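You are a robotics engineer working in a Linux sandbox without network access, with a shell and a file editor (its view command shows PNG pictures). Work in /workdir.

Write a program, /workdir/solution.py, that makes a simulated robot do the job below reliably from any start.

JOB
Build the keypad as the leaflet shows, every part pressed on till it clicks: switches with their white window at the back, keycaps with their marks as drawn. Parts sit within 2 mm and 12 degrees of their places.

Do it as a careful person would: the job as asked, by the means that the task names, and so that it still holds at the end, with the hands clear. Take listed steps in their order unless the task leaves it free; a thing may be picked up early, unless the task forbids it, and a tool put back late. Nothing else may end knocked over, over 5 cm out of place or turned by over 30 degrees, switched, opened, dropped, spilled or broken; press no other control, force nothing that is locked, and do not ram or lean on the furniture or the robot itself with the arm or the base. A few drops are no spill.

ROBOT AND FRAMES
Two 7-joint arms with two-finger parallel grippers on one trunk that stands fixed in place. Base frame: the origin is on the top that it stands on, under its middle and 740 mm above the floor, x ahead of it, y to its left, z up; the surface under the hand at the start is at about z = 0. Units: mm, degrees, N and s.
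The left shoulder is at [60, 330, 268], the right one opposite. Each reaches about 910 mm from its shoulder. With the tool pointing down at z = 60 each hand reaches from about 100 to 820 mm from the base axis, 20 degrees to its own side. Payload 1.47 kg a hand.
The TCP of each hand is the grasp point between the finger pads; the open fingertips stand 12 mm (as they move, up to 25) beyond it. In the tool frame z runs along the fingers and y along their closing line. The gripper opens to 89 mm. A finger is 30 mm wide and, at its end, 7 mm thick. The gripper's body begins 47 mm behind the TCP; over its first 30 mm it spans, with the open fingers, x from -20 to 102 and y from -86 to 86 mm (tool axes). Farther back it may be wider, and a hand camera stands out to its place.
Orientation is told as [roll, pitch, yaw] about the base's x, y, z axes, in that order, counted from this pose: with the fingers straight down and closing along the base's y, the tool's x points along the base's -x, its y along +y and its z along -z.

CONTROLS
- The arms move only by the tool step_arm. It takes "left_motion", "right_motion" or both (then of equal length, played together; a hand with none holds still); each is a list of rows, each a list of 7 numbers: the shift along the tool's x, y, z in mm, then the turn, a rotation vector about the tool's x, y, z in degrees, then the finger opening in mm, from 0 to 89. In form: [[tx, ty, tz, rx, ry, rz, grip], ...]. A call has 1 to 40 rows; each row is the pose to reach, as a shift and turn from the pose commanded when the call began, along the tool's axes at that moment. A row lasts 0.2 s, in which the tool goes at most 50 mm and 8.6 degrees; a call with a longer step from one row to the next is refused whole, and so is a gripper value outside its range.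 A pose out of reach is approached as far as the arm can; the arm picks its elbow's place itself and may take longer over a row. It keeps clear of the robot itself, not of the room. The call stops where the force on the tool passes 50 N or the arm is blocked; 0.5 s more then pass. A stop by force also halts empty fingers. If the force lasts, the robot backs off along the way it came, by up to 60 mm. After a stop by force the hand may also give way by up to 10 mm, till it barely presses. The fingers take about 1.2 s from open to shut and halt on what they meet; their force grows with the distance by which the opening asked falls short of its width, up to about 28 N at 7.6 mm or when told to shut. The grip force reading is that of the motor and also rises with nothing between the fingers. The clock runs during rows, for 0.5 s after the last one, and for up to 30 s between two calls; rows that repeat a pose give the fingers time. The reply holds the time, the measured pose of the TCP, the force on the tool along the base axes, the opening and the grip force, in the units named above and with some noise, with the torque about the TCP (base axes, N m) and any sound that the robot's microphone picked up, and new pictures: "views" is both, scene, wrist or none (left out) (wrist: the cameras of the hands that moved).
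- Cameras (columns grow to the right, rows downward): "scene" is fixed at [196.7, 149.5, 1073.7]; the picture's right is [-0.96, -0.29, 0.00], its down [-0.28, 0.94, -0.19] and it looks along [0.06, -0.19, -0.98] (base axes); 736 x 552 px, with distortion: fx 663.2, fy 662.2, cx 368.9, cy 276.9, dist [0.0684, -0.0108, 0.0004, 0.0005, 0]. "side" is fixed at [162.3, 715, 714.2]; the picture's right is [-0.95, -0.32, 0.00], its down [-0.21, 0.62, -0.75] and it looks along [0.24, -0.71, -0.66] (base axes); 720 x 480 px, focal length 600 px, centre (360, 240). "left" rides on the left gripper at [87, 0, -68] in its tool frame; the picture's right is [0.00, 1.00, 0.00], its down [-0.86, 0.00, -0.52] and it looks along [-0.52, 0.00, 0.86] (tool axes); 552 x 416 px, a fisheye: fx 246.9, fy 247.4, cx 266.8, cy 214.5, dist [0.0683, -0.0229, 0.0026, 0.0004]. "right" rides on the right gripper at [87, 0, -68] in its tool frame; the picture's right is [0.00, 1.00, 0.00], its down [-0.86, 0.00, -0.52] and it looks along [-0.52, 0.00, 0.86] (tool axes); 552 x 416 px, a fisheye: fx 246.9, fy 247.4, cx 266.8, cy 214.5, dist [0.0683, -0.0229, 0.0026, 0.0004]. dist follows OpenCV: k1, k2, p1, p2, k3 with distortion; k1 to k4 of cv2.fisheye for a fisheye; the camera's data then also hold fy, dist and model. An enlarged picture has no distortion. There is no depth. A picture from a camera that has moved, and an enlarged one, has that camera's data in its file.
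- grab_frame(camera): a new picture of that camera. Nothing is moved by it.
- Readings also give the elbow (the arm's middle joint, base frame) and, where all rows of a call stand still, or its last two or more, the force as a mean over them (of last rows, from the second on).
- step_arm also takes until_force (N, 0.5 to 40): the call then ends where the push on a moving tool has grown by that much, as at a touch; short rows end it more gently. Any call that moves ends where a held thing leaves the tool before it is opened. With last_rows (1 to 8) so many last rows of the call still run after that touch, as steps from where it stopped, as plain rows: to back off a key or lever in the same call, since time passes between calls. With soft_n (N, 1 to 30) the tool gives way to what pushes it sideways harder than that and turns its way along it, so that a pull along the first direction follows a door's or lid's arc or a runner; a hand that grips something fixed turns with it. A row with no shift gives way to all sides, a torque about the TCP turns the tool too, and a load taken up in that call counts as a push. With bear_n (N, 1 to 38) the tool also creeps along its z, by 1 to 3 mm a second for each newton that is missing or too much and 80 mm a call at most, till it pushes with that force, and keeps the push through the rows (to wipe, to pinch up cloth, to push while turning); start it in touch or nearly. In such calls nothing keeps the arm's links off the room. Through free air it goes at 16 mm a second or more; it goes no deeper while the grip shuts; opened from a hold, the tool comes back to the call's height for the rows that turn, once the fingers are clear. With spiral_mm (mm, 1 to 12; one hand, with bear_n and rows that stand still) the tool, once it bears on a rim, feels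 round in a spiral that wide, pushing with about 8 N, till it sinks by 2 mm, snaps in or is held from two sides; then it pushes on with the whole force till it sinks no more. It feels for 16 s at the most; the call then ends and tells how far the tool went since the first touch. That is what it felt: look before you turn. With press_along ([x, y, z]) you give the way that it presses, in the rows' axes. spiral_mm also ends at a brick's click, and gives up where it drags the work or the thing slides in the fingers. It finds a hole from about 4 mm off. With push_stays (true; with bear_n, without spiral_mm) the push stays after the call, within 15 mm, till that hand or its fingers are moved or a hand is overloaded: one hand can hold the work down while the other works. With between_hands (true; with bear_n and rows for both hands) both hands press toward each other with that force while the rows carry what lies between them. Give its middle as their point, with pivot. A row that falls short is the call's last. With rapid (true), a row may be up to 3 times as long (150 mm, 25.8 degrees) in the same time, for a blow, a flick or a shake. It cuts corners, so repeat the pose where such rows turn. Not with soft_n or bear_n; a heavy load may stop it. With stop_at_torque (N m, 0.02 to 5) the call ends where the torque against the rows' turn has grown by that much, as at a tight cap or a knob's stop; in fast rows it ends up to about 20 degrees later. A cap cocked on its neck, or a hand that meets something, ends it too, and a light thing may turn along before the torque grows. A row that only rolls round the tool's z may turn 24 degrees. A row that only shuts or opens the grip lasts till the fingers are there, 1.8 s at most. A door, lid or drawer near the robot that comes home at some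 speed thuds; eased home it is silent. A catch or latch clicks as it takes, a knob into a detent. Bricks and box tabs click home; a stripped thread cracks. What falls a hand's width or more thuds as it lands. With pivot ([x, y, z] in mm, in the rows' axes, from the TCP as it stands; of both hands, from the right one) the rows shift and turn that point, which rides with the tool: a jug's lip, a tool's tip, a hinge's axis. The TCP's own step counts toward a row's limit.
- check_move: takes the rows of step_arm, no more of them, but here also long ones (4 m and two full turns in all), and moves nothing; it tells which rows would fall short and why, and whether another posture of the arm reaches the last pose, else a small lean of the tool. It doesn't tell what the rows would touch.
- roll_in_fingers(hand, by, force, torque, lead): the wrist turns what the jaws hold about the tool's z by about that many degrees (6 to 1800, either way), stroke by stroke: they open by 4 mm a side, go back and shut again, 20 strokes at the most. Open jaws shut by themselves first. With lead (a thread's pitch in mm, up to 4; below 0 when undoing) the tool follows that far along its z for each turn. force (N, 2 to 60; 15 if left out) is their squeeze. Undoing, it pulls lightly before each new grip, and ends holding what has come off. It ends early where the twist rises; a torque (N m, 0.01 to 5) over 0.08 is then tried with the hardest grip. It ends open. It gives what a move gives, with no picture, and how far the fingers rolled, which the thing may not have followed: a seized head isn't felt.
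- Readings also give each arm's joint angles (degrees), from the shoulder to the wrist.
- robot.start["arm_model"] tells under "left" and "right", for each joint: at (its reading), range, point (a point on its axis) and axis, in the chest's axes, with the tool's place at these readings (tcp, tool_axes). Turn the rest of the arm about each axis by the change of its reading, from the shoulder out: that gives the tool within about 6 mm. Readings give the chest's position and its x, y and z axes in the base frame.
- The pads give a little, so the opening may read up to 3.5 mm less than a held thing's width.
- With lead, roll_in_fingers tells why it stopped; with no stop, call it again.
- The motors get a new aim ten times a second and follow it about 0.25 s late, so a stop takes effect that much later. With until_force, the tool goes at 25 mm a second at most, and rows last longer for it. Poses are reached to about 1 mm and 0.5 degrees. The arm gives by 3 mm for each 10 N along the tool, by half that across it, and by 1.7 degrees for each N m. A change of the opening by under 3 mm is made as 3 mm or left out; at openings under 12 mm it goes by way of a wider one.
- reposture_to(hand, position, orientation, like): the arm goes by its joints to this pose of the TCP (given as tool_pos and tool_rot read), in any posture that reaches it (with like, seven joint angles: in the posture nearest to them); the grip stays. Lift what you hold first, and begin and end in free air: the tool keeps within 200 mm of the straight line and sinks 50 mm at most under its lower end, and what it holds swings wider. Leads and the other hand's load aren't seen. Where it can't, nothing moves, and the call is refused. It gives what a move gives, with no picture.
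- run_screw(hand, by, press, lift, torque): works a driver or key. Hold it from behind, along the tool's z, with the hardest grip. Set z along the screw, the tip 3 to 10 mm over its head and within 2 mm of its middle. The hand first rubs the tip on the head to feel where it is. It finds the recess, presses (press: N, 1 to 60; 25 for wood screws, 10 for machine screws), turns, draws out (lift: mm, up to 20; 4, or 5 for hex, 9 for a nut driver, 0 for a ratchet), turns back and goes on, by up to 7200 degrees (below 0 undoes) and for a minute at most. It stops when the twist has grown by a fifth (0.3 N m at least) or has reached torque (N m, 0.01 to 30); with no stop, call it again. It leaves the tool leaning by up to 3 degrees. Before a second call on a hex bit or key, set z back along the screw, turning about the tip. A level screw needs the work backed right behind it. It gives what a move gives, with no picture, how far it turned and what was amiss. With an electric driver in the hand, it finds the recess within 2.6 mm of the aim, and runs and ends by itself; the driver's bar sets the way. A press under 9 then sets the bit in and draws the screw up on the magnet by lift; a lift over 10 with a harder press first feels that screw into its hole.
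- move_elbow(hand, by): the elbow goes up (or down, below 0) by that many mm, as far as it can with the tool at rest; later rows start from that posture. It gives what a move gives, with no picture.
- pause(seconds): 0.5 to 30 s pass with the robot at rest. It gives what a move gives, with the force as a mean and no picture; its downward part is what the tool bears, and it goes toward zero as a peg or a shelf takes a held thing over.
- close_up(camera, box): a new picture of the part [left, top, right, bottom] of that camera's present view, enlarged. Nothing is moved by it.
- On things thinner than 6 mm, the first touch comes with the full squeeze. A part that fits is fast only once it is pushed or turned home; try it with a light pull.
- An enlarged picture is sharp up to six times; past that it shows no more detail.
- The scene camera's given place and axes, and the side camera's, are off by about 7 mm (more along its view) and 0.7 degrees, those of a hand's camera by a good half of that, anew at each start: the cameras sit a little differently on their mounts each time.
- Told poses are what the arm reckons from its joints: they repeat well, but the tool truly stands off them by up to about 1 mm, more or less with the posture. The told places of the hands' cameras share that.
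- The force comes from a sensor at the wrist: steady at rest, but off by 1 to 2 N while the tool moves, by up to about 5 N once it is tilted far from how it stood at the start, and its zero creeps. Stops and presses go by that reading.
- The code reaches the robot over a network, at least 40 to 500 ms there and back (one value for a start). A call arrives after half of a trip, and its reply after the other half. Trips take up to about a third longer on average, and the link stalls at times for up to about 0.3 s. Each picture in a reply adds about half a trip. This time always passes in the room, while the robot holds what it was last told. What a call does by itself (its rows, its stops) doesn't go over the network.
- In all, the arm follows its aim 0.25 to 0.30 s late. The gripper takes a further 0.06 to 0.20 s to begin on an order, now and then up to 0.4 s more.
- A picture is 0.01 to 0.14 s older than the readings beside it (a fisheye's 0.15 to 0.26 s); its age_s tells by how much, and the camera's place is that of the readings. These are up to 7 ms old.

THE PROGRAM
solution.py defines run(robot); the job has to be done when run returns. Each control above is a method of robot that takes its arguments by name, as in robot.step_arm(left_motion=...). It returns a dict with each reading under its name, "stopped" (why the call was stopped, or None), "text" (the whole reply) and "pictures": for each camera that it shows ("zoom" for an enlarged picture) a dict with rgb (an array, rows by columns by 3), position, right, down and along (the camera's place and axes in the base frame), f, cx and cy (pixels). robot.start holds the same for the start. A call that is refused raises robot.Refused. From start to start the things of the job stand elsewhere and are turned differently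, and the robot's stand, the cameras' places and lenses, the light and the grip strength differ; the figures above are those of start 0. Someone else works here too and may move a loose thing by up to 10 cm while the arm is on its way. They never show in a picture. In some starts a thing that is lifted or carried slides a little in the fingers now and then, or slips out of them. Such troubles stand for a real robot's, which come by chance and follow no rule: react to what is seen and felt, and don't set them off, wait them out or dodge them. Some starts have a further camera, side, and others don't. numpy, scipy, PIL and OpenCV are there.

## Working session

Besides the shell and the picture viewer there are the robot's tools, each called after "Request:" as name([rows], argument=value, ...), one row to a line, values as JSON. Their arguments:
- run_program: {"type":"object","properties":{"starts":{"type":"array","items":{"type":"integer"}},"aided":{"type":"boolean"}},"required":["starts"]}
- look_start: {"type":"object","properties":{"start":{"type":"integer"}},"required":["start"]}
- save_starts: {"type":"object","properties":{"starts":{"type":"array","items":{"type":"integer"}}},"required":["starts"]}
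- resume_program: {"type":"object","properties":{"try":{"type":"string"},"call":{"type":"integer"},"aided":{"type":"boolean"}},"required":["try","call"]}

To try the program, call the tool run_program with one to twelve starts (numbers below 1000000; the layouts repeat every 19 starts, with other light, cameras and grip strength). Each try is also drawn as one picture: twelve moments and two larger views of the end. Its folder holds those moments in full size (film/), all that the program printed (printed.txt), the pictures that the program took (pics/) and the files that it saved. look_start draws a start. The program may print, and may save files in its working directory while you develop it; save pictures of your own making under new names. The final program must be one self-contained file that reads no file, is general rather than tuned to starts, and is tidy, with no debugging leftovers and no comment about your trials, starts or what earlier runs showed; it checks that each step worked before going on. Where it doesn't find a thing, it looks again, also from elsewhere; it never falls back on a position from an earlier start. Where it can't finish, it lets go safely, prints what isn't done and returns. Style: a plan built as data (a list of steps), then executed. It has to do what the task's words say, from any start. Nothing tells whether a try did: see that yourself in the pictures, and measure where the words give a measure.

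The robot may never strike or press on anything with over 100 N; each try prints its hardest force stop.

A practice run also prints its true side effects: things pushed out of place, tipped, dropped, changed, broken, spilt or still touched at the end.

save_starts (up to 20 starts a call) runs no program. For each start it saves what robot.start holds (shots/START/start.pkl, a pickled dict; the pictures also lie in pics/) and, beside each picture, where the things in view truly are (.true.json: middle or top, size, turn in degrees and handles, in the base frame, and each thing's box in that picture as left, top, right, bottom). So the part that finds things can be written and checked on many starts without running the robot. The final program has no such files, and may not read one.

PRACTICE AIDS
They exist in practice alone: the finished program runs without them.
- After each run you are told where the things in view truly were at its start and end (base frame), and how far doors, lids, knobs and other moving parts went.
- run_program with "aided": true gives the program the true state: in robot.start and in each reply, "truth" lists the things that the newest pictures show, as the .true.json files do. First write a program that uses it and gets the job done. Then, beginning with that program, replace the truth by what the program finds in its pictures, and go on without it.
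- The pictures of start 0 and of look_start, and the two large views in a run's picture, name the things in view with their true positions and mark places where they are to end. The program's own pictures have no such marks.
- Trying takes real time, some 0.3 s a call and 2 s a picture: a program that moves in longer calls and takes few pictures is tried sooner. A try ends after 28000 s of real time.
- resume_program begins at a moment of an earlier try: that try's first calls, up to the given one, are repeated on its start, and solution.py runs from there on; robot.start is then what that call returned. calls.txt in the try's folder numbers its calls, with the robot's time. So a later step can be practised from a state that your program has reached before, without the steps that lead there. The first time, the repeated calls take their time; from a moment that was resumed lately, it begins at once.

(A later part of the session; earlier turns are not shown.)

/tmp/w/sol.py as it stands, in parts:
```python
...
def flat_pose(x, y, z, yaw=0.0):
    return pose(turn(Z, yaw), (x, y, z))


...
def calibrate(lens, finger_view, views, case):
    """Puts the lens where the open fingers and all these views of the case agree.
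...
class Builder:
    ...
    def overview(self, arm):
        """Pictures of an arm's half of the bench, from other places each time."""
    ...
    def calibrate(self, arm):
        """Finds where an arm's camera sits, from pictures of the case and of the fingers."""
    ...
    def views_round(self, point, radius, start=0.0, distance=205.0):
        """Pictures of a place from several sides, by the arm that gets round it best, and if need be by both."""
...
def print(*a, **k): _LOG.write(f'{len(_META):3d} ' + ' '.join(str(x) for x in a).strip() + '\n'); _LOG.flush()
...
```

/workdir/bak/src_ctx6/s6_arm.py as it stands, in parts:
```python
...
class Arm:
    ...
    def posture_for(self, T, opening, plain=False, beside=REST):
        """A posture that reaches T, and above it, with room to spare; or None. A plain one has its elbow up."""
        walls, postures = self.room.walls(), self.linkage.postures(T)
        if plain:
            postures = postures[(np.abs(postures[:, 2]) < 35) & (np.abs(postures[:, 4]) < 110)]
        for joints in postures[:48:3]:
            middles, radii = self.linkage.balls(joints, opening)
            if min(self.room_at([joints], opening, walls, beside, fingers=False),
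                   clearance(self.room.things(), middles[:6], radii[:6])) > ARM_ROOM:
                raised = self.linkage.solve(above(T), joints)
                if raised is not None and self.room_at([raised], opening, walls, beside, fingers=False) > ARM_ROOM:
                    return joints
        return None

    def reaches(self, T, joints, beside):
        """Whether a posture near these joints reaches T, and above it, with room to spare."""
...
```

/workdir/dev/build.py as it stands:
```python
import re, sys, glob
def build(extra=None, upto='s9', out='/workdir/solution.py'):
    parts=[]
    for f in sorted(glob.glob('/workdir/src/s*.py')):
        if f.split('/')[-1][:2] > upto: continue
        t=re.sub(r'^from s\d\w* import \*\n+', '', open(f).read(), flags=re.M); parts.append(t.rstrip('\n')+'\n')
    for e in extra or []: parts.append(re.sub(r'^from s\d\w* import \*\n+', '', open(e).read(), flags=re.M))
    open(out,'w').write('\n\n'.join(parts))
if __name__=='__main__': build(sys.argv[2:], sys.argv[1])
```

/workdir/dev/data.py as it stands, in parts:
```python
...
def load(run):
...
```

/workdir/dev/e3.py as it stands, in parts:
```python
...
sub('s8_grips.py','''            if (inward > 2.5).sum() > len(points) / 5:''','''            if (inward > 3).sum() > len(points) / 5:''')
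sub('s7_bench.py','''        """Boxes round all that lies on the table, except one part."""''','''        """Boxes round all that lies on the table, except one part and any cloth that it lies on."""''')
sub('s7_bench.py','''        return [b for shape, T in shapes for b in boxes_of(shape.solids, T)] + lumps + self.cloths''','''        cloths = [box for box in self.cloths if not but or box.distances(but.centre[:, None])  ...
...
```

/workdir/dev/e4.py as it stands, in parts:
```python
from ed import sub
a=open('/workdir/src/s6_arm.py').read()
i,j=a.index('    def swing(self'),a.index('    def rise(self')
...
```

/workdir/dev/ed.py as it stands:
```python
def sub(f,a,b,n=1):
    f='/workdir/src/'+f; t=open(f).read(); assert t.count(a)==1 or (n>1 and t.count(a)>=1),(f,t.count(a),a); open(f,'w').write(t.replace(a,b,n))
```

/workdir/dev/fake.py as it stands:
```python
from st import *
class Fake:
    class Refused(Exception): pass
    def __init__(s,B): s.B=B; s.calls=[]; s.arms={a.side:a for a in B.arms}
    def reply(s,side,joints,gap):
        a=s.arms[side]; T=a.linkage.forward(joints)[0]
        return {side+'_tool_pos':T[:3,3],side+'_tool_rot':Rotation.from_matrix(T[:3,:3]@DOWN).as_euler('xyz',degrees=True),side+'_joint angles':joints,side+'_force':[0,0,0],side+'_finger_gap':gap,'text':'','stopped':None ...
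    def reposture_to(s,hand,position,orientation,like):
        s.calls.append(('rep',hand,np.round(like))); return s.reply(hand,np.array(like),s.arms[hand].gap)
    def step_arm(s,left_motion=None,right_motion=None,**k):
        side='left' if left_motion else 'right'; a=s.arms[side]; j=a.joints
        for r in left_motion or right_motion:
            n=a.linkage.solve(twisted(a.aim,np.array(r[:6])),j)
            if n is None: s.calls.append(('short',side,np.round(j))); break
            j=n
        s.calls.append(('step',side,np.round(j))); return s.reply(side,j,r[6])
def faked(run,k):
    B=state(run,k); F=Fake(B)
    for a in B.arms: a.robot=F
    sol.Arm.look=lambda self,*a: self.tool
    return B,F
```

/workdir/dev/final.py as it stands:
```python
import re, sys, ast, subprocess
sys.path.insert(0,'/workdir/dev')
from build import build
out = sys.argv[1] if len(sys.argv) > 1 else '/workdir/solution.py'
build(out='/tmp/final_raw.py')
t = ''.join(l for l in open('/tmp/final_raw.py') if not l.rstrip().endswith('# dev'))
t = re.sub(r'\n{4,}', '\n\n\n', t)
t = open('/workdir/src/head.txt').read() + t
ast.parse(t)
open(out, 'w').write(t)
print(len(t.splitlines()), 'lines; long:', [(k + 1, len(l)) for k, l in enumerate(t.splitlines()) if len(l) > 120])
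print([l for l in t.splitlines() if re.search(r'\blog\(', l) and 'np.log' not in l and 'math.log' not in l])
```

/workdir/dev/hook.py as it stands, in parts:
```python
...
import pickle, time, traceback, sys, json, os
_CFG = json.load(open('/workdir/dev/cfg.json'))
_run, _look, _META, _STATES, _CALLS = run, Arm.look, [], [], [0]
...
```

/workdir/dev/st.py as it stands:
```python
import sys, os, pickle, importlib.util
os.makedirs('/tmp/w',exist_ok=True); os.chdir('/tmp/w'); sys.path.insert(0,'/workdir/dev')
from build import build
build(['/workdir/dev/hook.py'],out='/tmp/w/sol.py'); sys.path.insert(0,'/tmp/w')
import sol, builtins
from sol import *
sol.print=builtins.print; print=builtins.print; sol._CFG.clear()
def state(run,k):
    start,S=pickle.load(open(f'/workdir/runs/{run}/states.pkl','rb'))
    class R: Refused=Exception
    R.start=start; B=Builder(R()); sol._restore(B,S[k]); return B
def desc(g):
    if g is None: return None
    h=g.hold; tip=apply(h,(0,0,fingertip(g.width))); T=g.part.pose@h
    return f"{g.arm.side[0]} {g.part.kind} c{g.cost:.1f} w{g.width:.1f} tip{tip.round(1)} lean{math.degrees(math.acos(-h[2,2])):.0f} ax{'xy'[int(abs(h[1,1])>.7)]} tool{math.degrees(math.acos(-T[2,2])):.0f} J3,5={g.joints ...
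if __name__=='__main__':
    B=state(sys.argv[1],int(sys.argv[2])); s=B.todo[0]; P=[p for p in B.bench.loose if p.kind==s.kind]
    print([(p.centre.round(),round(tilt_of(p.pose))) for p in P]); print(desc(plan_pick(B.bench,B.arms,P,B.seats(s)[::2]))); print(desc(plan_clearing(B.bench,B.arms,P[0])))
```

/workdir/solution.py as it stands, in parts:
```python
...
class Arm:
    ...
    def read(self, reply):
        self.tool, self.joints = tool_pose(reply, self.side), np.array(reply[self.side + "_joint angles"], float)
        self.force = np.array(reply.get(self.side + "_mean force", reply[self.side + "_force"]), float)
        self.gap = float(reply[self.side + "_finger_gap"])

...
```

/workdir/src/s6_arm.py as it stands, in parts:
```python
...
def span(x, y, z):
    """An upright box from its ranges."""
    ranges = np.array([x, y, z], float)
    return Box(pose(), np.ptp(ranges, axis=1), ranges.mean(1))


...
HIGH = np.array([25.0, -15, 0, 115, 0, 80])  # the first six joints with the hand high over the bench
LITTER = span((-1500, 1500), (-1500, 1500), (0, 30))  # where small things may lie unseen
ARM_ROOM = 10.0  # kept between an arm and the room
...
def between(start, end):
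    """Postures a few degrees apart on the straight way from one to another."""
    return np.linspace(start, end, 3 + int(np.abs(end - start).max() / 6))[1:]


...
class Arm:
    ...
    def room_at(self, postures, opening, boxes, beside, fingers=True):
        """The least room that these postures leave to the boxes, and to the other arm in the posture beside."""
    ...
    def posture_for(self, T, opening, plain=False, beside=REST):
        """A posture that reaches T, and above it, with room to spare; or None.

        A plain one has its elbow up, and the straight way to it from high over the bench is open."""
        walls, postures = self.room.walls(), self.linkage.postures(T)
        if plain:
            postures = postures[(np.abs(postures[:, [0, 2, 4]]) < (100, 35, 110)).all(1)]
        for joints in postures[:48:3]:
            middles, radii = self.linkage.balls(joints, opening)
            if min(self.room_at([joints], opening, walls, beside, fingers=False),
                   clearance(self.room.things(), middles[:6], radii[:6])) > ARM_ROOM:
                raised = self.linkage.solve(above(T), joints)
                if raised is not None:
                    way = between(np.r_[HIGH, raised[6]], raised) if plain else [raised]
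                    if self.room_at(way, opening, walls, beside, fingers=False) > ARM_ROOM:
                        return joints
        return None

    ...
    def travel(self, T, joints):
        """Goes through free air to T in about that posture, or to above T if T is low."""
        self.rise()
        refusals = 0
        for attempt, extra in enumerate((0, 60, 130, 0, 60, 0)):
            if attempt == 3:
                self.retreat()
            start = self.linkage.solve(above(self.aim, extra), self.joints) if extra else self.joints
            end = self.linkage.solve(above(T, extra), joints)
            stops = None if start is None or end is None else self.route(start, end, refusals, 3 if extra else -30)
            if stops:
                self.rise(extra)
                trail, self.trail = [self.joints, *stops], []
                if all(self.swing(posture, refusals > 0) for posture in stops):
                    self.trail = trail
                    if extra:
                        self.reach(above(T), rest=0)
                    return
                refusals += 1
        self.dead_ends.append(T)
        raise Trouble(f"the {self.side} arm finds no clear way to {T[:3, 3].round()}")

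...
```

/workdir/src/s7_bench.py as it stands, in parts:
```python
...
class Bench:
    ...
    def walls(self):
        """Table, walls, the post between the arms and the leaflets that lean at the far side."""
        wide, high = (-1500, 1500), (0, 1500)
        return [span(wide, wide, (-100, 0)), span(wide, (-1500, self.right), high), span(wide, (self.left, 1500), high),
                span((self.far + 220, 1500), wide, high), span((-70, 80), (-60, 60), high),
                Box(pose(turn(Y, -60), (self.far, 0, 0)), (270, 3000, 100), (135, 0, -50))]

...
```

```bash
cd /workdir; python - <<'EOF'
t=open('dev/hook.py').read()
t=t.replace("_CFG = json.load(open('/workdir/dev/cfg.json'))","_CFG = {}  # cfg")
open('dev/hook.py','w').write(t)
t=open('dev/build.py').read()
t=t.replace("open(e).read(), flags=re.M))","open(e).read(), flags=re.M).replace('{}  # cfg', open('/workdir/dev/cfg.json').read().strip()))")
open('dev/build.py','w').write(t)
EOF
echo '{}' > dev/cfg.json; python dev/build.py s9 dev/hook.py; grep -n "_CFG =" solution.py
```

```text
2207:_CFG = {}
```

Request:
run_program(starts=[9,13,14,15,18,6], aided=true)

```text
start 9: the program ran to its end; ended at 0 s after 0 calls; force stops 0; side effects: none; picture: runs/030_start9/film.png
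truly, at the start (base frame, mm): keypad case middle [339.0, 5.0, 26.0], turned 20.0 degrees; key switch middle [234.0, 278.0, 17.0], turned 22.0 degrees; key switch middle [285.0, 215.0, 19.0], turned 0.0 degrees; key switch middle [187.0, 160.0, 9.0], turned 77.0 degrees; key switch middle [366.0, 313.0, 17.0], turned 49.0 degrees; key switch middle [355.0, 215.0, 19.0], turned 0.0 degrees; key switch middle [320.0, 116.0, 17.0], turned -16.0 degrees; red keycap middle [353.0, -174.0, 13.0], turned -81.0 degrees; white keycap middle [226.0, -113.0, 13.0], turned -109.0 degrees; blue keycap middle [376.0, -293.0, 13.0], turned 2.0 degrees; yellow keycap middle [266.0, -317.0, 10.0], turned 62.0 degrees; grey keycap middle [340.0, -140.0, 13.0], turned -90.0 degrees; green keycap middle [259.0, -253.0, 13.0], turned -85.0 degrees; knurled knob middle [471.0, 1.0, 16.0], turned 16.0 degrees; knurled knob middle [375.0, -213.0, 16.0], turned 66.0 degrees; controller module middle [312.0, 300.0, 14.0], turned -176.0 degrees
truly, at the end (base frame, mm): keypad case middle [339.0, 5.0, 26.0], turned 20.0 degrees; key switch middle [234.0, 278.0, 17.0], turned 22.0 degrees; key switch middle [285.0, 215.0, 19.0], turned 0.0 degrees; key switch middle [187.0, 160.0, 9.0], turned 77.0 degrees; key switch middle [366.0, 313.0, 17.0], turned 49.0 degrees; key switch middle [355.0, 215.0, 19.0], turned 0.0 degrees; key switch middle [320.0, 116.0, 17.0], turned -16.0 degrees; red keycap middle [353.0, -174.0, 13.0], turned -81.0 degrees; white keycap middle [226.0, -113.0, 13.0], turned -109.0 degrees; blue keycap middle [376.0, -293.0, 13.0], turned 2.0 degrees; yellow keycap middle [266.0, -317.0, 10.0], turned 62.0 degrees; grey keycap middle [340.0, -140.0, 13.0], turned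 -90.0 degrees; green keycap middle [259.0, -253.0, 13.0], turned -85.0 degrees; knurled knob middle [471.0, 1.0, 16.0], turned 16.0 degrees; knurled knob middle [375.0, -213.0, 16.0], turned 66.0 degrees; controller module middle [312.0, 300.0, 14.0], turned -176.0 degrees
  0 Trouble: the case isn't seen.
  0 Trouble: the case isn't seen.
  0 Trouble: the case isn't seen.
  0 Trouble: the case isn't seen.
  0 Not done: the switch at -51, 2 mm from the case's middle.

start 13: the program ran to its end; ended at 0 s after 0 calls; force stops 0; side effects: none; picture: runs/030_start13/film.png
truly, at the start (base frame, mm): keypad case middle [316.0, -57.0, 26.0], turned -76.0 degrees; key switch middle [284.0, 255.0, 17.0], turned 144.0 degrees; key switch middle [285.0, 165.0, 19.0], turned 0.0 degrees; key switch middle [285.0, 115.0, 19.0], turned 0.0 degrees; key switch middle [462.0, 265.0, 17.0], turned -62.0 degrees; key switch middle [355.0, 165.0, 19.0], turned 0.0 degrees; key switch middle [355.0, 115.0, 19.0], turned 0.0 degrees; red keycap middle [340.0, -245.0, 13.0], turned -90.0 degrees; white keycap middle [250.0, -178.0, 13.0], turned 146.0 degrees; blue keycap middle [336.0, -355.0, 13.0], turned -23.0 degrees; yellow keycap middle [251.0, -337.0, 13.0], turned -85.0 degrees; grey keycap middle [397.0, -195.0, 13.0], turned 73.0 degrees; green keycap middle [202.0, -243.0, 10.0], turned 26.0 degrees; knurled knob middle [450.0, 56.0, 16.0], turned 90.0 degrees; knurled knob middle [500.0, -325.0, 16.0], turned -10.0 degrees; controller module middle [413.0, 285.0, 13.0], turned 78.0 degrees
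truly, at the end (base frame, mm): keypad case middle [316.0, -57.0, 26.0], turned -76.0 degrees; key switch middle [284.0, 255.0, 17.0], turned 144.0 degrees; key switch middle [285.0, 165.0, 19.0], turned 0.0 degrees; key switch middle [285.0, 115.0, 19.0], turned 0.0 degrees; key switch middle [462.0, 265.0, 17.0], turned -62.0 degrees; key switch middle [355.0, 165.0, 19.0], turned 0.0 degrees; key switch middle [355.0, 115.0, 19.0], turned 0.0 degrees; red keycap middle [340.0, -245.0, 13.0], turned -90.0 degrees; white keycap middle [250.0, -178.0, 13.0], turned 146.0 degrees; blue keycap middle [336.0, -355.0, 13.0], turned -23.0 degrees; yellow keycap middle [251.0, -337.0, 13.0], turned -85.0 degrees; grey keycap middle [397.0, -195.0, 13.0], turned 73.0 degrees; green keycap middle [202.0, -243.0, 10.0], turned 26.0 degrees; knurled knob middle [450.0, 56.0, 16.0], turned 90.0 degrees; knurled knob middle [500.0, -325.0, 16.0], turned -10.0 degrees; controller module middle [413.0, 285.0, 13.0], turned 78.0 degrees
  0 Trouble: the case isn't seen.
  0 Trouble: the case isn't seen.
  0 Trouble: the case isn't seen.
  0 Trouble: the case isn't seen.
  0 Not done: the switch at -51, 2 mm from the case's middle.

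start 14: the program ran to its end; ended at 0 s after 0 calls; force stops 0; side effects: none; picture: runs/030_start14/film.png
truly, at the start (base frame, mm): keypad case middle [385.0, 30.0, 26.0], turned 18.0 degrees; key switch middle [217.0, 273.0, 17.0], turned -155.0 degrees; key switch middle [275.0, 191.0, 19.0], turned 0.0 degrees; key switch middle [223.0, 59.0, 17.0], turned -17.0 degrees; key switch middle [345.0, 242.0, 19.0], turned 0.0 degrees; key switch middle [345.0, 192.0, 19.0], turned 0.0 degrees; key switch middle [346.0, 142.0, 19.0], turned 0.0 degrees; red keycap middle [397.0, -202.0, 13.0], turned -135.0 degrees; white keycap middle [235.0, -92.0, 13.0], turned 96.0 degrees; blue keycap middle [366.0, -283.0, 13.0], turned 152.0 degrees; yellow keycap middle [274.0, -274.0, 13.0], turned -180.0 degrees; grey keycap middle [333.0, -163.0, 13.0], turned -90.0 degrees; green keycap middle [273.0, -219.0, 13.0], turned -90.0 degrees; knurled knob middle [496.0, -84.0, 16.0], turned -69.0 degrees; knurled knob middle [448.0, -301.0, 16.0], turned -15.0 degrees; controller module middle [445.0, 314.0, 12.0], turned 42.0 degrees
truly, at the end (base frame, mm): keypad case middle [385.0, 30.0, 26.0], turned 18.0 degrees; key switch middle [217.0, 273.0, 17.0], turned -155.0 degrees; key switch middle [275.0, 191.0, 19.0], turned 0.0 degrees; key switch middle [223.0, 59.0, 17.0], turned -17.0 degrees; key switch middle [345.0, 242.0, 19.0], turned 0.0 degrees; key switch middle [345.0, 192.0, 19.0], turned 0.0 degrees; key switch middle [346.0, 142.0, 19.0], turned 0.0 degrees; red keycap middle [397.0, -202.0, 13.0], turned -135.0 degrees; white keycap middle [235.0, -92.0, 13.0], turned 96.0 degrees; blue keycap middle [366.0, -283.0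, 13.0], turned 152.0 degrees; yellow keycap middle [274.0, -274.0, 13.0], turned -180.0 degrees; grey keycap middle [333.0, -163.0, 13.0], turned -90.0 degrees; green keycap middle [273.0, -219.0, 13.0], turned -90.0 degrees; knurled knob middle [496.0, -84.0, 16.0], turned -69.0 degrees; knurled knob middle [448.0, -301.0, 16.0], turned -15.0 degrees; controller module middle [445.0, 314.0, 12.0], turned 42.0 degrees
  0 Trouble: the case isn't seen.
  0 Trouble: the case isn't seen.
  0 Trouble: the case isn't seen.
  0 Trouble: the case isn't seen.
  0 Not done: the switch at -51, 2 mm from the case's middle.

start 15: the program ran to its end; ended at 4 s after 1 calls; force stops 0; side effects: none; picture: runs/030_start15/film.png
truly, at the start (base frame, mm): keypad case middle [412.0, -132.0, 26.0], turned -81.0 degrees; key switch middle [246.0, 204.0, 17.0], turned -64.0 degrees; key switch middle [285.0, 115.0, 19.0], turned 0.0 degrees; key switch middle [194.0, 54.0, 9.0], turned -19.0 degrees; key switch middle [407.0, 156.0, 17.0], turned 87.0 degrees; key switch middle [355.0, 115.0, 19.0], turned 0.0 degrees; key switch middle [380.0, 23.0, 17.0], turned 99.0 degrees; red keycap middle [340.0, -295.0, 13.0], turned -90.0 degrees; white keycap middle [171.0, -200.0, 5.0], turned -11.0 degrees; blue keycap middle [311.0, -393.0, 13.0], turned 120.0 degrees; yellow keycap middle [252.0, -374.0, 13.0], turned -85.0 degrees; grey keycap middle [340.0, -240.0, 13.0], turned -90.0 degrees; green keycap middle [202.0, -313.0, 10.0], turned 11.0 degrees; knurled knob middle [504.0, 2.0, 16.0], turned -15.0 degrees; knurled knob middle [472.0, -370.0, 16.0], turned -121.0 degrees; controller module middle [466.0, 227.0, 14.0], turned -111.0 degrees
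truly, at the end (base frame, mm): keypad case middle [412.0, -132.0, 26.0], turned -81.0 degrees; key switch middle [246.0, 204.0, 17.0], turned -64.0 degrees; key switch middle [285.0, 115.0, 19.0], turned 0.0 degrees; key switch middle [194.0, 54.0, 9.0], turned -19.0 degrees; key switch middle [407.0, 156.0, 17.0], turned 87.0 degrees; key switch middle [355.0, 115.0, 19.0], turned 0.0 degrees; key switch middle [380.0, 23.0, 17.0], turned 99.0 degrees; red keycap middle [340.0, -295.0, 13.0], turned -90.0 degrees; white keycap middle [171.0, -200.0, 5.0], turned -11.0 degrees; blue keycap middle [311.0, -393.0, 13.0], turned 120.0 degrees; yellow keycap middle [252.0, -374.0, 13.0], turned -85.0 degrees; grey keycap middle [340.0, -240.0, 13.0], turned -90.0 degrees; green keycap middle [202.0, -313.0, 10.0], turned 11.0 degrees; knurled knob middle [504.0, 2.0, 16.0], turned -15.0 degrees; knurled knob middle [472.0, -370.0, 16.0], turned -121.0 degrees; controller module middle [466.0, 227.0, 14.0], turned -111.0 degrees
  0 Trouble: the case isn't seen.
  0 Trouble: the case isn't seen.
  0 Trouble: the case isn't seen.
  0 Trouble: the case isn't seen.
  0 Not done: the switch at -51, 2 mm from the case's middle.

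start 18: the program ran to its end; ended at 398 s after 248 calls; force stops 0; side effects: none; picture: runs/030_start18/film.png
truly, at the start (base frame, mm): keypad case middle [305.0, 94.0, 26.0], turned 176.0 degrees; key switch middle [250.0, 393.0, 17.0], turned -94.0 degrees; key switch middle [285.0, 316.0, 19.0], turned 0.0 degrees; key switch middle [250.0, 190.0, 17.0], turned 69.0 degrees; key switch middle [388.0, 376.0, 16.0], turned -49.0 degrees; key switch middle [404.0, 326.0, 17.0], turned -57.0 degrees; key switch middle [408.0, 225.0, 17.0], turned 132.0 degrees; red keycap middle [358.0, -79.0, 13.0], turned 61.0 degrees; white keycap middle [247.0, 1.0, 13.0], turned 110.0 degrees; blue keycap middle [358.0, -215.0, 11.0], turned 46.0 degrees; yellow keycap middle [283.0, -187.0, 13.0], turned 29.0 degrees; grey keycap middle [320.0, -60.0, 13.0], turned 149.0 degrees; green keycap middle [166.0, -125.0, 5.0], turned -134.0 degrees; knurled knob middle [472.0, 210.0, 16.0], turned 153.0 degrees; knurled knob middle [502.0, -116.0, 16.0], turned -130.0 degrees; controller module middle [490.0, 412.0, 14.0], turned -125.0 degrees
truly, at the end (base frame, mm): keypad case middle [305.0, 94.0, 26.0], turned 176.0 degrees; key switch middle [250.0, 393.0, 17.0], turned -94.0 degrees; key switch middle [285.0, 316.0, 19.0], turned 0.0 degrees; key switch middle [250.0, 190.0, 17.0], turned 69.0 degrees; key switch middle [388.0, 376.0, 16.0], turned -49.0 degrees; key switch middle [404.0, 326.0, 17.0], turned -57.0 degrees; key switch middle [408.0, 225.0, 17.0], turned 132.0 degrees; red keycap middle [358.0, -79.0, 13.0], turned 61.0 degrees; white keycap middle [247.0, 1.0, 13.0], turned 110.0 degrees; blue keycap middle [358.0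, -215.0, 11.0], turned 46.0 degrees; yellow keycap middle [283.0, -187.0, 13.0], turned 29.0 degrees; grey keycap middle [320.0, -60.0, 13.0], turned 149.0 degrees; green keycap middle [166.0, -125.0, 5.0], turned -134.0 degrees; knurled knob middle [472.0, 210.0, 16.0], turned 153.0 degrees; knurled knob middle [502.0, -116.0, 16.0], turned -130.0 degrees; controller module middle [490.0, 412.0, 14.0], turned -125.0 degrees
 15 Trouble: the left camera can't be calibrated.
 25 Trouble: the left camera can't be calibrated.
 37 Trouble: the left camera can't be calibrated.
 49 Trouble: the left camera can't be calibrated.
 95 Not done: the switch at -51, 2 mm from the case's middle.

start 6: the program ran to its end; ended at 0 s after 0 calls; force stops 0; side effects: none; picture: runs/030_start6/film.png
truly, at the start (base frame, mm): keypad case middle [277.0, -18.0, 26.0], turned 49.0 degrees; key switch middle [180.0, 277.0, 17.0], turned 66.0 degrees; key switch middle [235.0, 215.0, 19.0], turned 0.0 degrees; key switch middle [222.0, 105.0, 17.0], turned -82.0 degrees; key switch middle [305.0, 265.0, 19.0], turned 0.0 degrees; key switch middle [354.0, 217.0, 16.0], turned -146.0 degrees; key switch middle [288.0, 130.0, 17.0], turned 114.0 degrees; red keycap middle [334.0, -163.0, 13.0], turned -120.0 degrees; white keycap middle [230.0, -140.0, 13.0], turned 0.0 degrees; blue keycap middle [384.0, -317.0, 10.0], turned -82.0 degrees; yellow keycap middle [235.0, -285.0, 13.0], turned -34.0 degrees; grey keycap middle [290.0, -140.0, 13.0], turned -90.0 degrees; green keycap middle [230.0, -195.0, 13.0], turned -90.0 degrees; knurled knob middle [442.0, 122.0, 16.0], turned -139.0 degrees; knurled knob middle [301.0, -281.0, 16.0], turned -140.0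 degrees; controller module middle [433.0, 341.0, 11.0], turned 116.0 degrees
truly, at the end (base frame, mm): keypad case middle [277.0, -18.0, 26.0], turned 49.0 degrees; key switch middle [180.0, 277.0, 17.0], turned 66.0 degrees; key switch middle [235.0, 215.0, 19.0], turned 0.0 degrees; key switch middle [222.0, 105.0, 17.0], turned -82.0 degrees; key switch middle [305.0, 265.0, 19.0], turned 0.0 degrees; key switch middle [354.0, 217.0, 16.0], turned -146.0 degrees; key switch middle [288.0, 130.0, 17.0], turned 114.0 degrees; red keycap middle [334.0, -163.0, 13.0], turned -120.0 degrees; white keycap middle [230.0, -140.0, 13.0], turned 0.0 degrees; blue keycap middle [384.0, -317.0, 10.0], turned -82.0 degrees; yellow keycap middle [235.0, -285.0, 13.0], turned -34.0 degrees; grey keycap middle [290.0, -140.0, 13.0], turned -90.0 degrees; green keycap middle [230.0, -195.0, 13.0], turned -90.0 degrees; knurled knob middle [442.0, 122.0, 16.0], turned -139.0 degrees; knurled knob middle [301.0, -281.0, 16.0], turned -140.0 degrees; controller module middle [433.0, 341.0, 11.0], turned 116.0 degrees
  0 Trouble: the case isn't seen.
  0 Trouble: the case isn't seen.
  0 Trouble: the case isn't seen.
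  0 Trouble: the case isn't seen.
  0 Not done: the switch at -51, 2 mm from the case's middle.
```

```bash
cd /workdir/dev; python - <<'EOF'
from ed import sub
sub('s6_arm.py','''                if raised is not None:
                    way = between(np.r_[HIGH, raised[6]], raised) if plain else [raised]
                    if self.room_at(way, opening, walls, beside, fingers=False) > ARM_ROOM:
                        return joints
''','''                if raised is not None and self.room_at([raised], opening, walls, beside, fingers=False) > ARM_ROOM:
                    way = between(np.r_[HIGH, raised[6]], raised)
                    if not plain or self.room_at(way, opening, [POST, LITTER], beside, fingers=False) > ARM_ROOM:
                        return joints
''')
sub('s6_arm.py','''LITTER =''','''POST = span((-70, 80), (-60, 60), (0, 1500))  # between the arms
LITTER =''')
sub('s7_bench.py','''span((-70, 80), (-60, 60), high),''','''POST,''')
EOF
cat > smoke.py <<'EOF'
from fake import *
import time
for run in sys.argv[1:] or ('026_start6','026_start16','030_start18','030_start15','022_start0'):
    B,F=faked(run,0); t=time.time()
    n=[len(B.overview(a)) for a in sorted(B.arms,key=lambda a:a.parked)]
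    S=pickle.load(open(f'/workdir/runs/{run}/states.pkl','rb'))[1]
    case=S[1]['bench']['case'] if S[1]['bench']['case'] is not None else flat_pose(412,-132,30,-81)
    B.bench.case=case; m=[]
    def cal(lens,f,views,case): m.append(len(views)); return case,0.1
    sol.calibrate=cal; sol.mat_colour=lambda *a:1
    for a in B.arms: B.calibrate(a)
    B,F=faked(run,1); 
    k=[len(B.views_round(p.centre,38)) for p in B.bench.loose]
    print(run,n,m,k,round(time.time()-t))
EOF
python smoke.py
```

```text
A view is left out: the right arm finds no clear way to [ 396. -330.  478.].
A view is left out: the right arm finds no clear way to [ 396. -330.  478.].
A view is left out: the right arm finds no clear way to [ 396. -330.  478.].
A view is left out: the right arm finds no clear way to [ 396. -330.  478.].
A view is left out: the right arm finds no clear way to [ 396. -330.  478.].
A view is left out: the right arm finds no clear way to [ 396. -330.  478.].
A view is left out: the left arm finds no clear way to [396. 330. 478.].
A view is left out: the left arm finds no clear way to [396. 330. 478.].
A view is left out: the left arm finds no clear way to [396. 330. 478.].
A view is left out: the left arm finds no clear way to [396. 330. 478.].
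A view is left out: the right arm finds no clear way to [ 396. -330.  478.].
A view is left out: the right arm finds no clear way to [ 396. -330.  478.].
A view is left out: the right arm finds no clear way to [ 396. -330.  478.].
A view is left out: the right arm finds no clear way to [ 396. -330.  478.].
    calibrated left 0 0.1 [277.14 -17.78  30.  ] 49.06 0.0
A view is left out: the left arm finds no clear way to [396. 330. 478.].
A view is left out: the left arm finds no clear way to [396. 330. 478.].
A view is left out: the left arm finds no clear way to [396. 330. 478.].
    calibrated right 0 0.1 [277.14 -17.78  30.  ] 49.06 0.0
026_start6 [0, 0] [0, 0] [3, 3, 3, 3, 3, 3, 3, 3, 3, 3, 3, 3, 3, 3, 3, 3] 4
A view is left out: the right arm finds no clear way to [ 396. -330.  478.].
A view is left out: the right arm finds no clear way to [ 396. -330.  478.].
A view is left out: the right arm finds no clear way to [ 396. -330.  478.].
A view is left out: the right arm finds no clear way to [ 396. -330.  478.].
A view is left out: the right arm finds no clear way to [ 396. -330.  478.].
A view is left out: the right arm finds no clear way to [ 396. -330.  478.].
A view is left out: the left arm finds no clear way to [395. 330. 478.].
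A view is left out: the left arm finds no clear way to [395. 330. 478.].
A view is left out: the left arm finds no clear way to [395. 330. 478.].
A view is left out: the left arm finds no clear way to [395. 330. 478.].
A view is left out: the right arm finds no clear way to [ 396. -330.  478.].
A view is left out: the right arm finds no clear way to [ 396. -330.  478.].
A view is left out: the right arm finds no clear way to [ 396. -330.  478.].
A view is left out: the right arm finds no clear way to [ 396. -330.  478.].
    calibrated left 0 0.1 [373.04 -62.74  30.  ] 44.05 0.0
A view is left out: the left arm finds no clear way to [395. 330. 478.].
A view is left out: the left arm finds no clear way to [395. 330. 478.].
A view is left out: the left arm finds no clear way to [395. 330. 478.].
A view is left out: the left arm finds no clear way to [395. 330. 478.].
    calibrated right 0 0.1 [373.04 -62.74  30.  ] 44.05 0.0
026_start16 [0, 0] [0, 0] [3, 3, 3, 3, 3, 3, 3, 3, 3, 3, 3, 3, 3, 3, 3, 3] 6
    calibrated left 4 0.1 [304.87  94.42  30.  ] 176.32 0.0
    calibrated right 4 0.1 [304.87  94.42  30.  ] 176.32 0.0
030_start18 [6, 4] [4, 4] [] 0
A view is left out: the right arm finds no clear way to [ 396. -330.  478.].
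A view is left out: the right arm finds no clear way to [ 396. -330.  478.].
A view is left out: the right arm finds no clear way to [ 396. -330.  478.].
A view is left out: the right arm finds no clear way to [ 396. -330.  478.].
A view is left out: the right arm finds no clear way to [ 396. -330.  478.].
A view is left out: the right arm finds no clear way to [ 396. -330.  478.].
A view is left out: the right arm finds no clear way to [ 341. -348.  248.].
A view is left out: the right arm finds no clear way to [ 451. -318.  248.].
A view is left out: the right arm finds no clear way to [ 465. -169.  248.].
A view is left out: the right arm finds no clear way to [ 335. -169.  248.].
A view is left out: the right arm finds no clear way to [ 396. -330.  478.].
A view is left out: the right arm finds no clear way to [ 396. -330.  478.].
A view is left out: the right arm finds no clear way to [ 396. -330.  478.].
A view is left out: the right arm finds no clear way to [ 396. -330.  478.].
    calibrated left 0 0.1 [ 412. -132.   30.] -81.0 0.0
A view is left out: the right arm finds no clear way to [ 398. -131.  169.].
A view is left out: the right arm finds no clear way to [411. -86. 162.].
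A view is left out: the right arm finds no clear way to [ 426. -133.  169.].
A view is left out: the right arm finds no clear way to [ 430. -161.  166.].
    calibrated right 0 0.1 [ 412. -132.   30.] -81.0 0.0
030_start15 [0, 0] [0, 0] [] 0
A view is left out: the right arm finds no clear way to [ 396. -330.  478.].
A view is left out: the right arm finds no clear way to [ 396. -330.  478.].
A view is left out: the right arm finds no clear way to [ 396. -330.  478.].
A view is left out: the right arm finds no clear way to [ 396. -330.  478.].
A view is left out: the right arm finds no clear way to [ 396. -330.  478.].
A view is left out: the right arm finds no clear way to [ 396. -330.  478.].
A view is left out: the right arm finds no clear way to [ 342. -238.  247.].
A view is left out: the right arm finds no clear way to [ 452. -258.  247.].
A view is left out: the right arm finds no clear way to [ 465. -170.  247.].
A view is left out: the right arm finds no clear way to [ 335. -170.  247.].
A view is left out: the right arm finds no clear way to [ 396. -330.  478.].
A view is left out: the right arm finds no clear way to [ 396. -330.  478.].
A view is left out: the right arm finds no clear way to [ 396. -330.  478.].
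A view is left out: the right arm finds no clear way to [ 396. -330.  478.].
    calibrated left 0 0.1 [390.   -41.87  30.  ] 145.8 0.0
A view is left out: the right arm finds no clear way to [376. -41. 169.].
A view is left out: the right arm finds no clear way to [390.   4. 162.].
A view is left out: the right arm finds no clear way to [390. -76. 165.].
    calibrated right 0 0.1 [390.   -41.87  30.  ] 145.8 0.0
022_start0 [0, 0] [0, 0] [3, 3, 3, 3, 3, 3, 3, 3, 3, 3, 3, 3, 3, 3, 3, 3] 4
```

```bash
cd /workdir/dev; python - <<'EOF'
from ed import sub
sub('s6_arm.py','''3 if extra else -30)''','''3 if extra else -np.inf)''')
EOF
python smoke.py | grep -v calibrated | cut -c1-150 | head -20; cd ..; python dev/build.py s9 dev/hook.py
```

```text
026_start6 [6, 4] [4, 3] [3, 3, 3, 3, 3, 3, 3, 3, 3, 3, 3, 3, 3, 3, 3, 3] 4
026_start16 [6, 4] [4, 4] [3, 3, 3, 3, 3, 3, 3, 3, 3, 3, 3, 3, 3, 3, 3, 3] 6
030_start18 [6, 4] [4, 4] [] 0
030_start15 [6, 4] [4, 4] [] 0
022_start0 [6, 4] [4, 3] [3, 3, 3, 3, 3, 3, 3, 3, 3, 3, 3, 3, 3, 3, 3, 3] 3
```

Request:
run_program(starts=[9,13,14,15,18,6], aided=true)

```text
start 9: the program ran to its end; ended at 2448 s after 1904 calls; force stops 7, the hardest at 54 N; side effects: none; picture: runs/031_start9/film.png
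truly, at the start (base frame, mm): keypad case middle [339.0, 5.0, 26.0], turned 20.0 degrees; key switch middle [234.0, 278.0, 17.0], turned 22.0 degrees; key switch middle [285.0, 215.0, 19.0], turned 0.0 degrees; key switch middle [187.0, 160.0, 9.0], turned 77.0 degrees; key switch middle [366.0, 313.0, 17.0], turned 49.0 degrees; key switch middle [355.0, 215.0, 19.0], turned 0.0 degrees; key switch middle [320.0, 116.0, 17.0], turned -16.0 degrees; red keycap middle [353.0, -174.0, 13.0], turned -81.0 degrees; white keycap middle [226.0, -113.0, 13.0], turned -109.0 degrees; blue keycap middle [376.0, -293.0, 13.0], turned 2.0 degrees; yellow keycap middle [266.0, -317.0, 10.0], turned 62.0 degrees; grey keycap middle [340.0, -140.0, 13.0], turned -90.0 degrees; green keycap middle [259.0, -253.0, 13.0], turned -85.0 degrees; knurled knob middle [471.0, 1.0, 16.0], turned 16.0 degrees; knurled knob middle [375.0, -213.0, 16.0], turned 66.0 degrees; controller module middle [312.0, 300.0, 14.0], turned -176.0 degrees
truly, at the end (base frame, mm): keypad case middle [342.0, 4.0, 26.0], turned 20.0 degrees; key switch middle [311.0, -5.0, 31.0], turned 19.0 degrees; key switch middle [329.0, 2.0, 31.0], turned 20.0 degrees; key switch middle [308.0, -52.0, 31.0], turned 21.0 degrees; key switch middle [326.0, -45.0, 31.0], turned 20.0 degrees; key switch middle [344.0, -39.0, 31.0], turned 20.0 degrees; key switch middle [294.0, -11.0, 31.0], turned 20.0 degrees; red keycap middle [294.0, -11.0, 42.0], turned 20.0 degrees; white keycap middle [311.0, -5.0, 42.0], turned 20.0 degrees; blue keycap middle [329.0, 2.0, 42.0], turned 20.0 degrees; yellow keycap middle [308.0, -52.0, 42.0], turned 20.0 degrees; grey keycap middle [326.0, -45.0, 42.0], turned 20.0 degrees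; green keycap middle [344.0, -39.0, 42.0], turned 20.0 degrees; knurled knob middle [405.0, -9.0, 40.0], turned -25.0 degrees; knurled knob middle [376.0, -19.0, 40.0], turned 60.0 degrees; controller module middle [370.0, 47.0, 40.0], turned 20.0 degrees
 71 Trouble: the switch slipped out of the left hand.
108 Trouble: the switch doesn't go in.
203 Trouble: no switch is seen.
308 Trouble: the grey cap slipped out of the left hand.
385 The keypad is built.

start 13: the program ran to its end; ended at 1956 s after 1477 calls; force stops 0; side effects: none; picture: runs/031_start13/film.png
truly, at the start (base frame, mm): keypad case middle [316.0, -57.0, 26.0], turned -76.0 degrees; key switch middle [284.0, 255.0, 17.0], turned 144.0 degrees; key switch middle [285.0, 165.0, 19.0], turned 0.0 degrees; key switch middle [285.0, 115.0, 19.0], turned 0.0 degrees; key switch middle [462.0, 265.0, 17.0], turned -62.0 degrees; key switch middle [355.0, 165.0, 19.0], turned 0.0 degrees; key switch middle [355.0, 115.0, 19.0], turned 0.0 degrees; red keycap middle [340.0, -245.0, 13.0], turned -90.0 degrees; white keycap middle [250.0, -178.0, 13.0], turned 146.0 degrees; blue keycap middle [336.0, -355.0, 13.0], turned -23.0 degrees; yellow keycap middle [251.0, -337.0, 13.0], turned -85.0 degrees; grey keycap middle [397.0, -195.0, 13.0], turned 73.0 degrees; green keycap middle [202.0, -243.0, 10.0], turned 26.0 degrees; knurled knob middle [450.0, 56.0, 16.0], turned 90.0 degrees; knurled knob middle [500.0, -325.0, 16.0], turned -10.0 degrees; controller module middle [413.0, 285.0, 13.0], turned 78.0 degrees
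truly, at the end (base frame, mm): keypad case middle [316.0, -57.0, 26.0], turned -75.0 degrees; key switch middle [273.0, -55.0, 31.0], turned -75.0 degrees; key switch middle [310.0, -25.0, 31.0], turned -75.0 degrees; key switch middle [315.0, -44.0, 31.0], turned -76.0 degrees; key switch middle [305.0, -7.0, 31.0], turned -75.0 degrees; key switch middle [269.0, -36.0, 31.0], turned -75.0 degrees; key switch middle [264.0, -18.0, 31.0], turned -75.0 degrees; red keycap middle [305.0, -7.0, 42.0], turned -75.0 degrees; white keycap middle [310.0, -25.0, 42.0], turned -76.0 degrees; blue keycap middle [315.0, -44.0, 42.0], turned 105.0 degrees; yellow keycap middle [264.0, -18.0, 42.0], turned -75.0 degrees; grey keycap middle [269.0, -36.0, 42.0], turned -74.0 degrees; green keycap middle [273.0, -55.0, 42.0], turned -76.0 degrees; knurled knob middle [297.0, -118.0, 40.0], turned -66.0 degrees; knurled knob middle [289.0, -89.0, 40.0], turned -5.0 degrees; controller module middle [356.0, -89.0, 39.0], turned -76.0 degrees
153 Trouble: the case isn't where it was.
199 Trouble: the case isn't where it was.
232 Trouble: the case isn't where it was.
259 Trouble: the case isn't where it was.
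355 The keypad is built.

start 14: the program ran to its end; ended at 1891 s after 1193 calls; force stops 0; side effects: none; picture: runs/031_start14/film.png
truly, at the start (base frame, mm): keypad case middle [385.0, 30.0, 26.0], turned 18.0 degrees; key switch middle [217.0, 273.0, 17.0], turned -155.0 degrees; key switch middle [275.0, 191.0, 19.0], turned 0.0 degrees; key switch middle [223.0, 59.0, 17.0], turned -17.0 degrees; key switch middle [345.0, 242.0, 19.0], turned 0.0 degrees; key switch middle [345.0, 192.0, 19.0], turned 0.0 degrees; key switch middle [346.0, 142.0, 19.0], turned 0.0 degrees; red keycap middle [397.0, -202.0, 13.0], turned -135.0 degrees; white keycap middle [235.0, -92.0, 13.0], turned 96.0 degrees; blue keycap middle [366.0, -283.0, 13.0], turned 152.0 degrees; yellow keycap middle [274.0, -274.0, 13.0], turned -180.0 degrees; grey keycap middle [333.0, -163.0, 13.0], turned -90.0 degrees; green keycap middle [273.0, -219.0, 13.0], turned -90.0 degrees; knurled knob middle [496.0, -84.0, 16.0], turned -69.0 degrees; knurled knob middle [448.0, -301.0, 16.0], turned -15.0 degrees; controller module middle [445.0, 314.0, 12.0], turned 42.0 degrees
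truly, at the end (base frame, mm): keypad case middle [385.0, 30.0, 26.0], turned 18.0 degrees; key switch middle [386.0, -13.0, 31.0], turned 18.0 degrees; key switch middle [368.0, -19.0, 31.0], turned 19.0 degrees; key switch middle [354.0, 22.0, 31.0], turned 18.0 degrees; key switch middle [336.0, 16.0, 31.0], turned 18.0 degrees; key switch middle [372.0, 28.0, 31.0], turned 18.0 degrees; key switch middle [349.0, -25.0, 31.0], turned 18.0 degrees; red keycap middle [336.0, 16.0, 42.0], turned 18.0 degrees; white keycap middle [354.0, 22.0, 42.0], turned 18.0 degrees; blue keycap middle [372.0, 28.0, 42.0], turned 18.0 degrees; yellow keycap middle [349.0, -25.0, 42.0], turned 18.0 degrees; grey keycap middle [368.0, -19.0, 42.0], turned 18.0 degrees; green keycap middle [386.0, -13.0, 42.0], turned 18.0 degrees; knurled knob middle [418.0, 5.0, 40.0], turned 36.0 degrees; knurled knob middle [447.0, 15.0, 40.0], turned -62.0 degrees; controller module middle [415.0, 71.0, 39.0], turned 18.0 degrees
118 Trouble: the display slipped out of the right hand.
133 Trouble: the display slipped out of the right hand.
161 Trouble: the controller isn't as it was.
176 Trouble: the controller slipped out of the left hand.
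268 The keypad is built.

start 15: the program ran to its end; ended at 2274 s after 1376 calls; force stops 0; side effects: none; picture: runs/031_start15/film.png
truly, at the start (base frame, mm): keypad case middle [412.0, -132.0, 26.0], turned -81.0 degrees; key switch middle [246.0, 204.0, 17.0], turned -64.0 degrees; key switch middle [285.0, 115.0, 19.0], turned 0.0 degrees; key switch middle [194.0, 54.0, 9.0], turned -19.0 degrees; key switch middle [407.0, 156.0, 17.0], turned 87.0 degrees; key switch middle [355.0, 115.0, 19.0], turned 0.0 degrees; key switch middle [380.0, 23.0, 17.0], turned 99.0 degrees; red keycap middle [340.0, -295.0, 13.0], turned -90.0 degrees; white keycap middle [171.0, -200.0, 5.0], turned -11.0 degrees; blue keycap middle [311.0, -393.0, 13.0], turned 120.0 degrees; yellow keycap middle [252.0, -374.0, 13.0], turned -85.0 degrees; grey keycap middle [340.0, -240.0, 13.0], turned -90.0 degrees; green keycap middle [202.0, -313.0, 10.0], turned 11.0 degrees; knurled knob middle [504.0, 2.0, 16.0], turned -15.0 degrees; knurled knob middle [472.0, -370.0, 16.0], turned -121.0 degrees; controller module middle [466.0, 227.0, 14.0], turned -111.0 degrees
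truly, at the end (base frame, mm): keypad case middle [412.0, -132.0, 26.0], turned -81.0 degrees; key switch middle [328.0, 0.0, 16.0], turned -99.0 degrees; key switch middle [225.0, -4.0, 16.0], turned 180.0 degrees; key switch middle [434.0, -123.0, 38.0], turned -41.0 degrees; key switch middle [406.0, -81.0, 31.0], turned -81.0 degrees; key switch middle [324.0, 17.0, 16.0], turned 100.0 degrees; key switch middle [409.0, -100.0, 31.0], turned -80.0 degrees; red keycap middle [340.0, -295.0, 13.0], turned -90.0 degrees; white keycap middle [171.0, -200.0, 5.0], turned -11.0 degrees; blue keycap middle [311.0, -393.0, 13.0], turned 120.0 degrees; yellow keycap middle [252.0, -374.0, 13.0], turned -85.0 degrees; grey keycap middle [340.0, -240.0, 13.0], turned -90.0 degrees; green keycap middle [202.0, -313.0, 10.0], turned 8.0 degrees; knurled knob middle [504.0, 2.0, 16.0], turned -15.0 degrees; knurled knob middle [472.0, -370.0, 16.0], turned -121.0 degrees; controller module middle [466.0, 227.0, 14.0], turned -111.0 degrees
 88 Trouble: the switch slipped out of the left hand.
125 Trouble: the switch can't be got into the right grip.
143 Trouble: the switch slipped out of the right hand.
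183 Trouble: the switch can't be got into the right grip.
321 Not done: the switch at -13, 2 mm from the case's middle.

start 18: the program ran to its end; ended at 2265 s after 1614 calls; force stops 0; side effects: none; picture: runs/031_start18/film.png
truly, at the start (base frame, mm): keypad case middle [305.0, 94.0, 26.0], turned 176.0 degrees; key switch middle [250.0, 393.0, 17.0], turned -94.0 degrees; key switch middle [285.0, 316.0, 19.0], turned 0.0 degrees; key switch middle [250.0, 190.0, 17.0], turned 69.0 degrees; key switch middle [388.0, 376.0, 16.0], turned -49.0 degrees; key switch middle [404.0, 326.0, 17.0], turned -57.0 degrees; key switch middle [408.0, 225.0, 17.0], turned 132.0 degrees; red keycap middle [358.0, -79.0, 13.0], turned 61.0 degrees; white keycap middle [247.0, 1.0, 13.0], turned 110.0 degrees; blue keycap middle [358.0, -215.0, 11.0], turned 46.0 degrees; yellow keycap middle [283.0, -187.0, 13.0], turned 29.0 degrees; grey keycap middle [320.0, -60.0, 13.0], turned 149.0 degrees; green keycap middle [166.0, -125.0, 5.0], turned -134.0 degrees; knurled knob middle [472.0, 210.0, 16.0], turned 153.0 degrees; knurled knob middle [502.0, -116.0, 16.0], turned -130.0 degrees; controller module middle [490.0, 412.0, 14.0], turned -125.0 degrees
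truly, at the end (base frame, mm): keypad case middle [306.0, 94.0, 26.0], turned 176.0 degrees; key switch middle [341.0, 132.0, 31.0], turned 176.0 degrees; key switch middle [360.0, 131.0, 31.0], turned 176.0 degrees; key switch middle [319.0, 91.0, 31.0], turned 176.0 degrees; key switch middle [322.0, 134.0, 31.0], turned 175.0 degrees; key switch middle [357.0, 88.0, 31.0], turned 175.0 degrees; key switch middle [338.0, 89.0, 31.0], turned 176.0 degrees; red keycap middle [357.0, 88.0, 42.0], turned 176.0 degrees; white keycap middle [338.0, 89.0, 42.0], turned 176.0 degrees; blue keycap middle [319.0, 91.0, 42.0], turned 176.0 degrees; yellow keycap middle [360.0, 131.0, 42.0], turned 176.0 degrees; grey keycap middle [341.0, 132.0, 42.0], turned 176.0 degrees; green keycap middle [322.0, 134.0, 42.0], turned 176.0 degrees; knurled knob middle [255.0, 132.0, 40.0], turned -61.0 degrees; knurled knob middle [285.0, 129.0, 40.0], turned 44.0 degrees; controller module middle [263.0, 67.0, 40.0], turned 176.0 degrees
134 Trouble: the display isn't as it was.
149 Trouble: the display isn't as it was.
164 Trouble: the display isn't as it was.
198 Trouble: the red cap slipped out of the left hand.
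367 The keypad is built.

start 6: the program ran to its end; ended at 2197 s after 1377 calls; force stops 0; side effects: none; picture: runs/031_start6/film.png
truly, at the start (base frame, mm): keypad case middle [277.0, -18.0, 26.0], turned 49.0 degrees; key switch middle [180.0, 277.0, 17.0], turned 66.0 degrees; key switch middle [235.0, 215.0, 19.0], turned 0.0 degrees; key switch middle [222.0, 105.0, 17.0], turned -82.0 degrees; key switch middle [305.0, 265.0, 19.0], turned 0.0 degrees; key switch middle [354.0, 217.0, 16.0], turned -146.0 degrees; key switch middle [288.0, 130.0, 17.0], turned 114.0 degrees; red keycap middle [334.0, -163.0, 13.0], turned -120.0 degrees; white keycap middle [230.0, -140.0, 13.0], turned 0.0 degrees; blue keycap middle [384.0, -317.0, 10.0], turned -82.0 degrees; yellow keycap middle [235.0, -285.0, 13.0], turned -34.0 degrees; grey keycap middle [290.0, -140.0, 13.0], turned -90.0 degrees; green keycap middle [230.0, -195.0, 13.0], turned -90.0 degrees; knurled knob middle [442.0, 122.0, 16.0], turned -139.0 degrees; knurled knob middle [301.0, -281.0, 16.0], turned -140.0 degrees; controller module middle [433.0, 341.0, 11.0], turned 116.0 degrees
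truly, at the end (base frame, mm): keypad case middle [279.0, -18.0, 26.0], turned 48.0 degrees; key switch middle [289.0, -69.0, 31.0], turned 48.0 degrees; key switch middle [269.0, -26.0, 31.0], turned 48.0 degrees; key switch middle [244.0, -55.0, 31.0], turned 49.0 degrees; key switch middle [257.0, -40.0, 31.0], turned 48.0 degrees; key switch middle [301.0, -55.0, 31.0], turned 48.0 degrees; key switch middle [276.0, -83.0, 31.0], turned 48.0 degrees; red keycap middle [244.0, -55.0, 42.0], turned 49.0 degrees; white keycap middle [257.0, -40.0, 42.0], turned 48.0 degrees; blue keycap middle [269.0, -26.0, 42.0], turned 48.0 degrees; yellow keycap middle [276.0, -83.0, 42.0], turned 48.0 degrees; grey keycap middle [289.0, -69.0, 42.0], turned 48.0 degrees; green keycap middle [301.0, -55.0, 42.0], turned 49.0 degrees; knurled knob middle [321.0, -23.0, 40.0], turned -28.0 degrees; knurled knob middle [341.0, 0.0, 40.0], turned -33.0 degrees; controller module middle [284.0, 33.0, 39.0], turned 48.0 degrees
159 Trouble: the controller isn't home.
174 Trouble: the fingers didn't shut on the controller as they should.
231 Trouble: the yellow cap slipped out of the left hand.
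288 The keypad is built.
```

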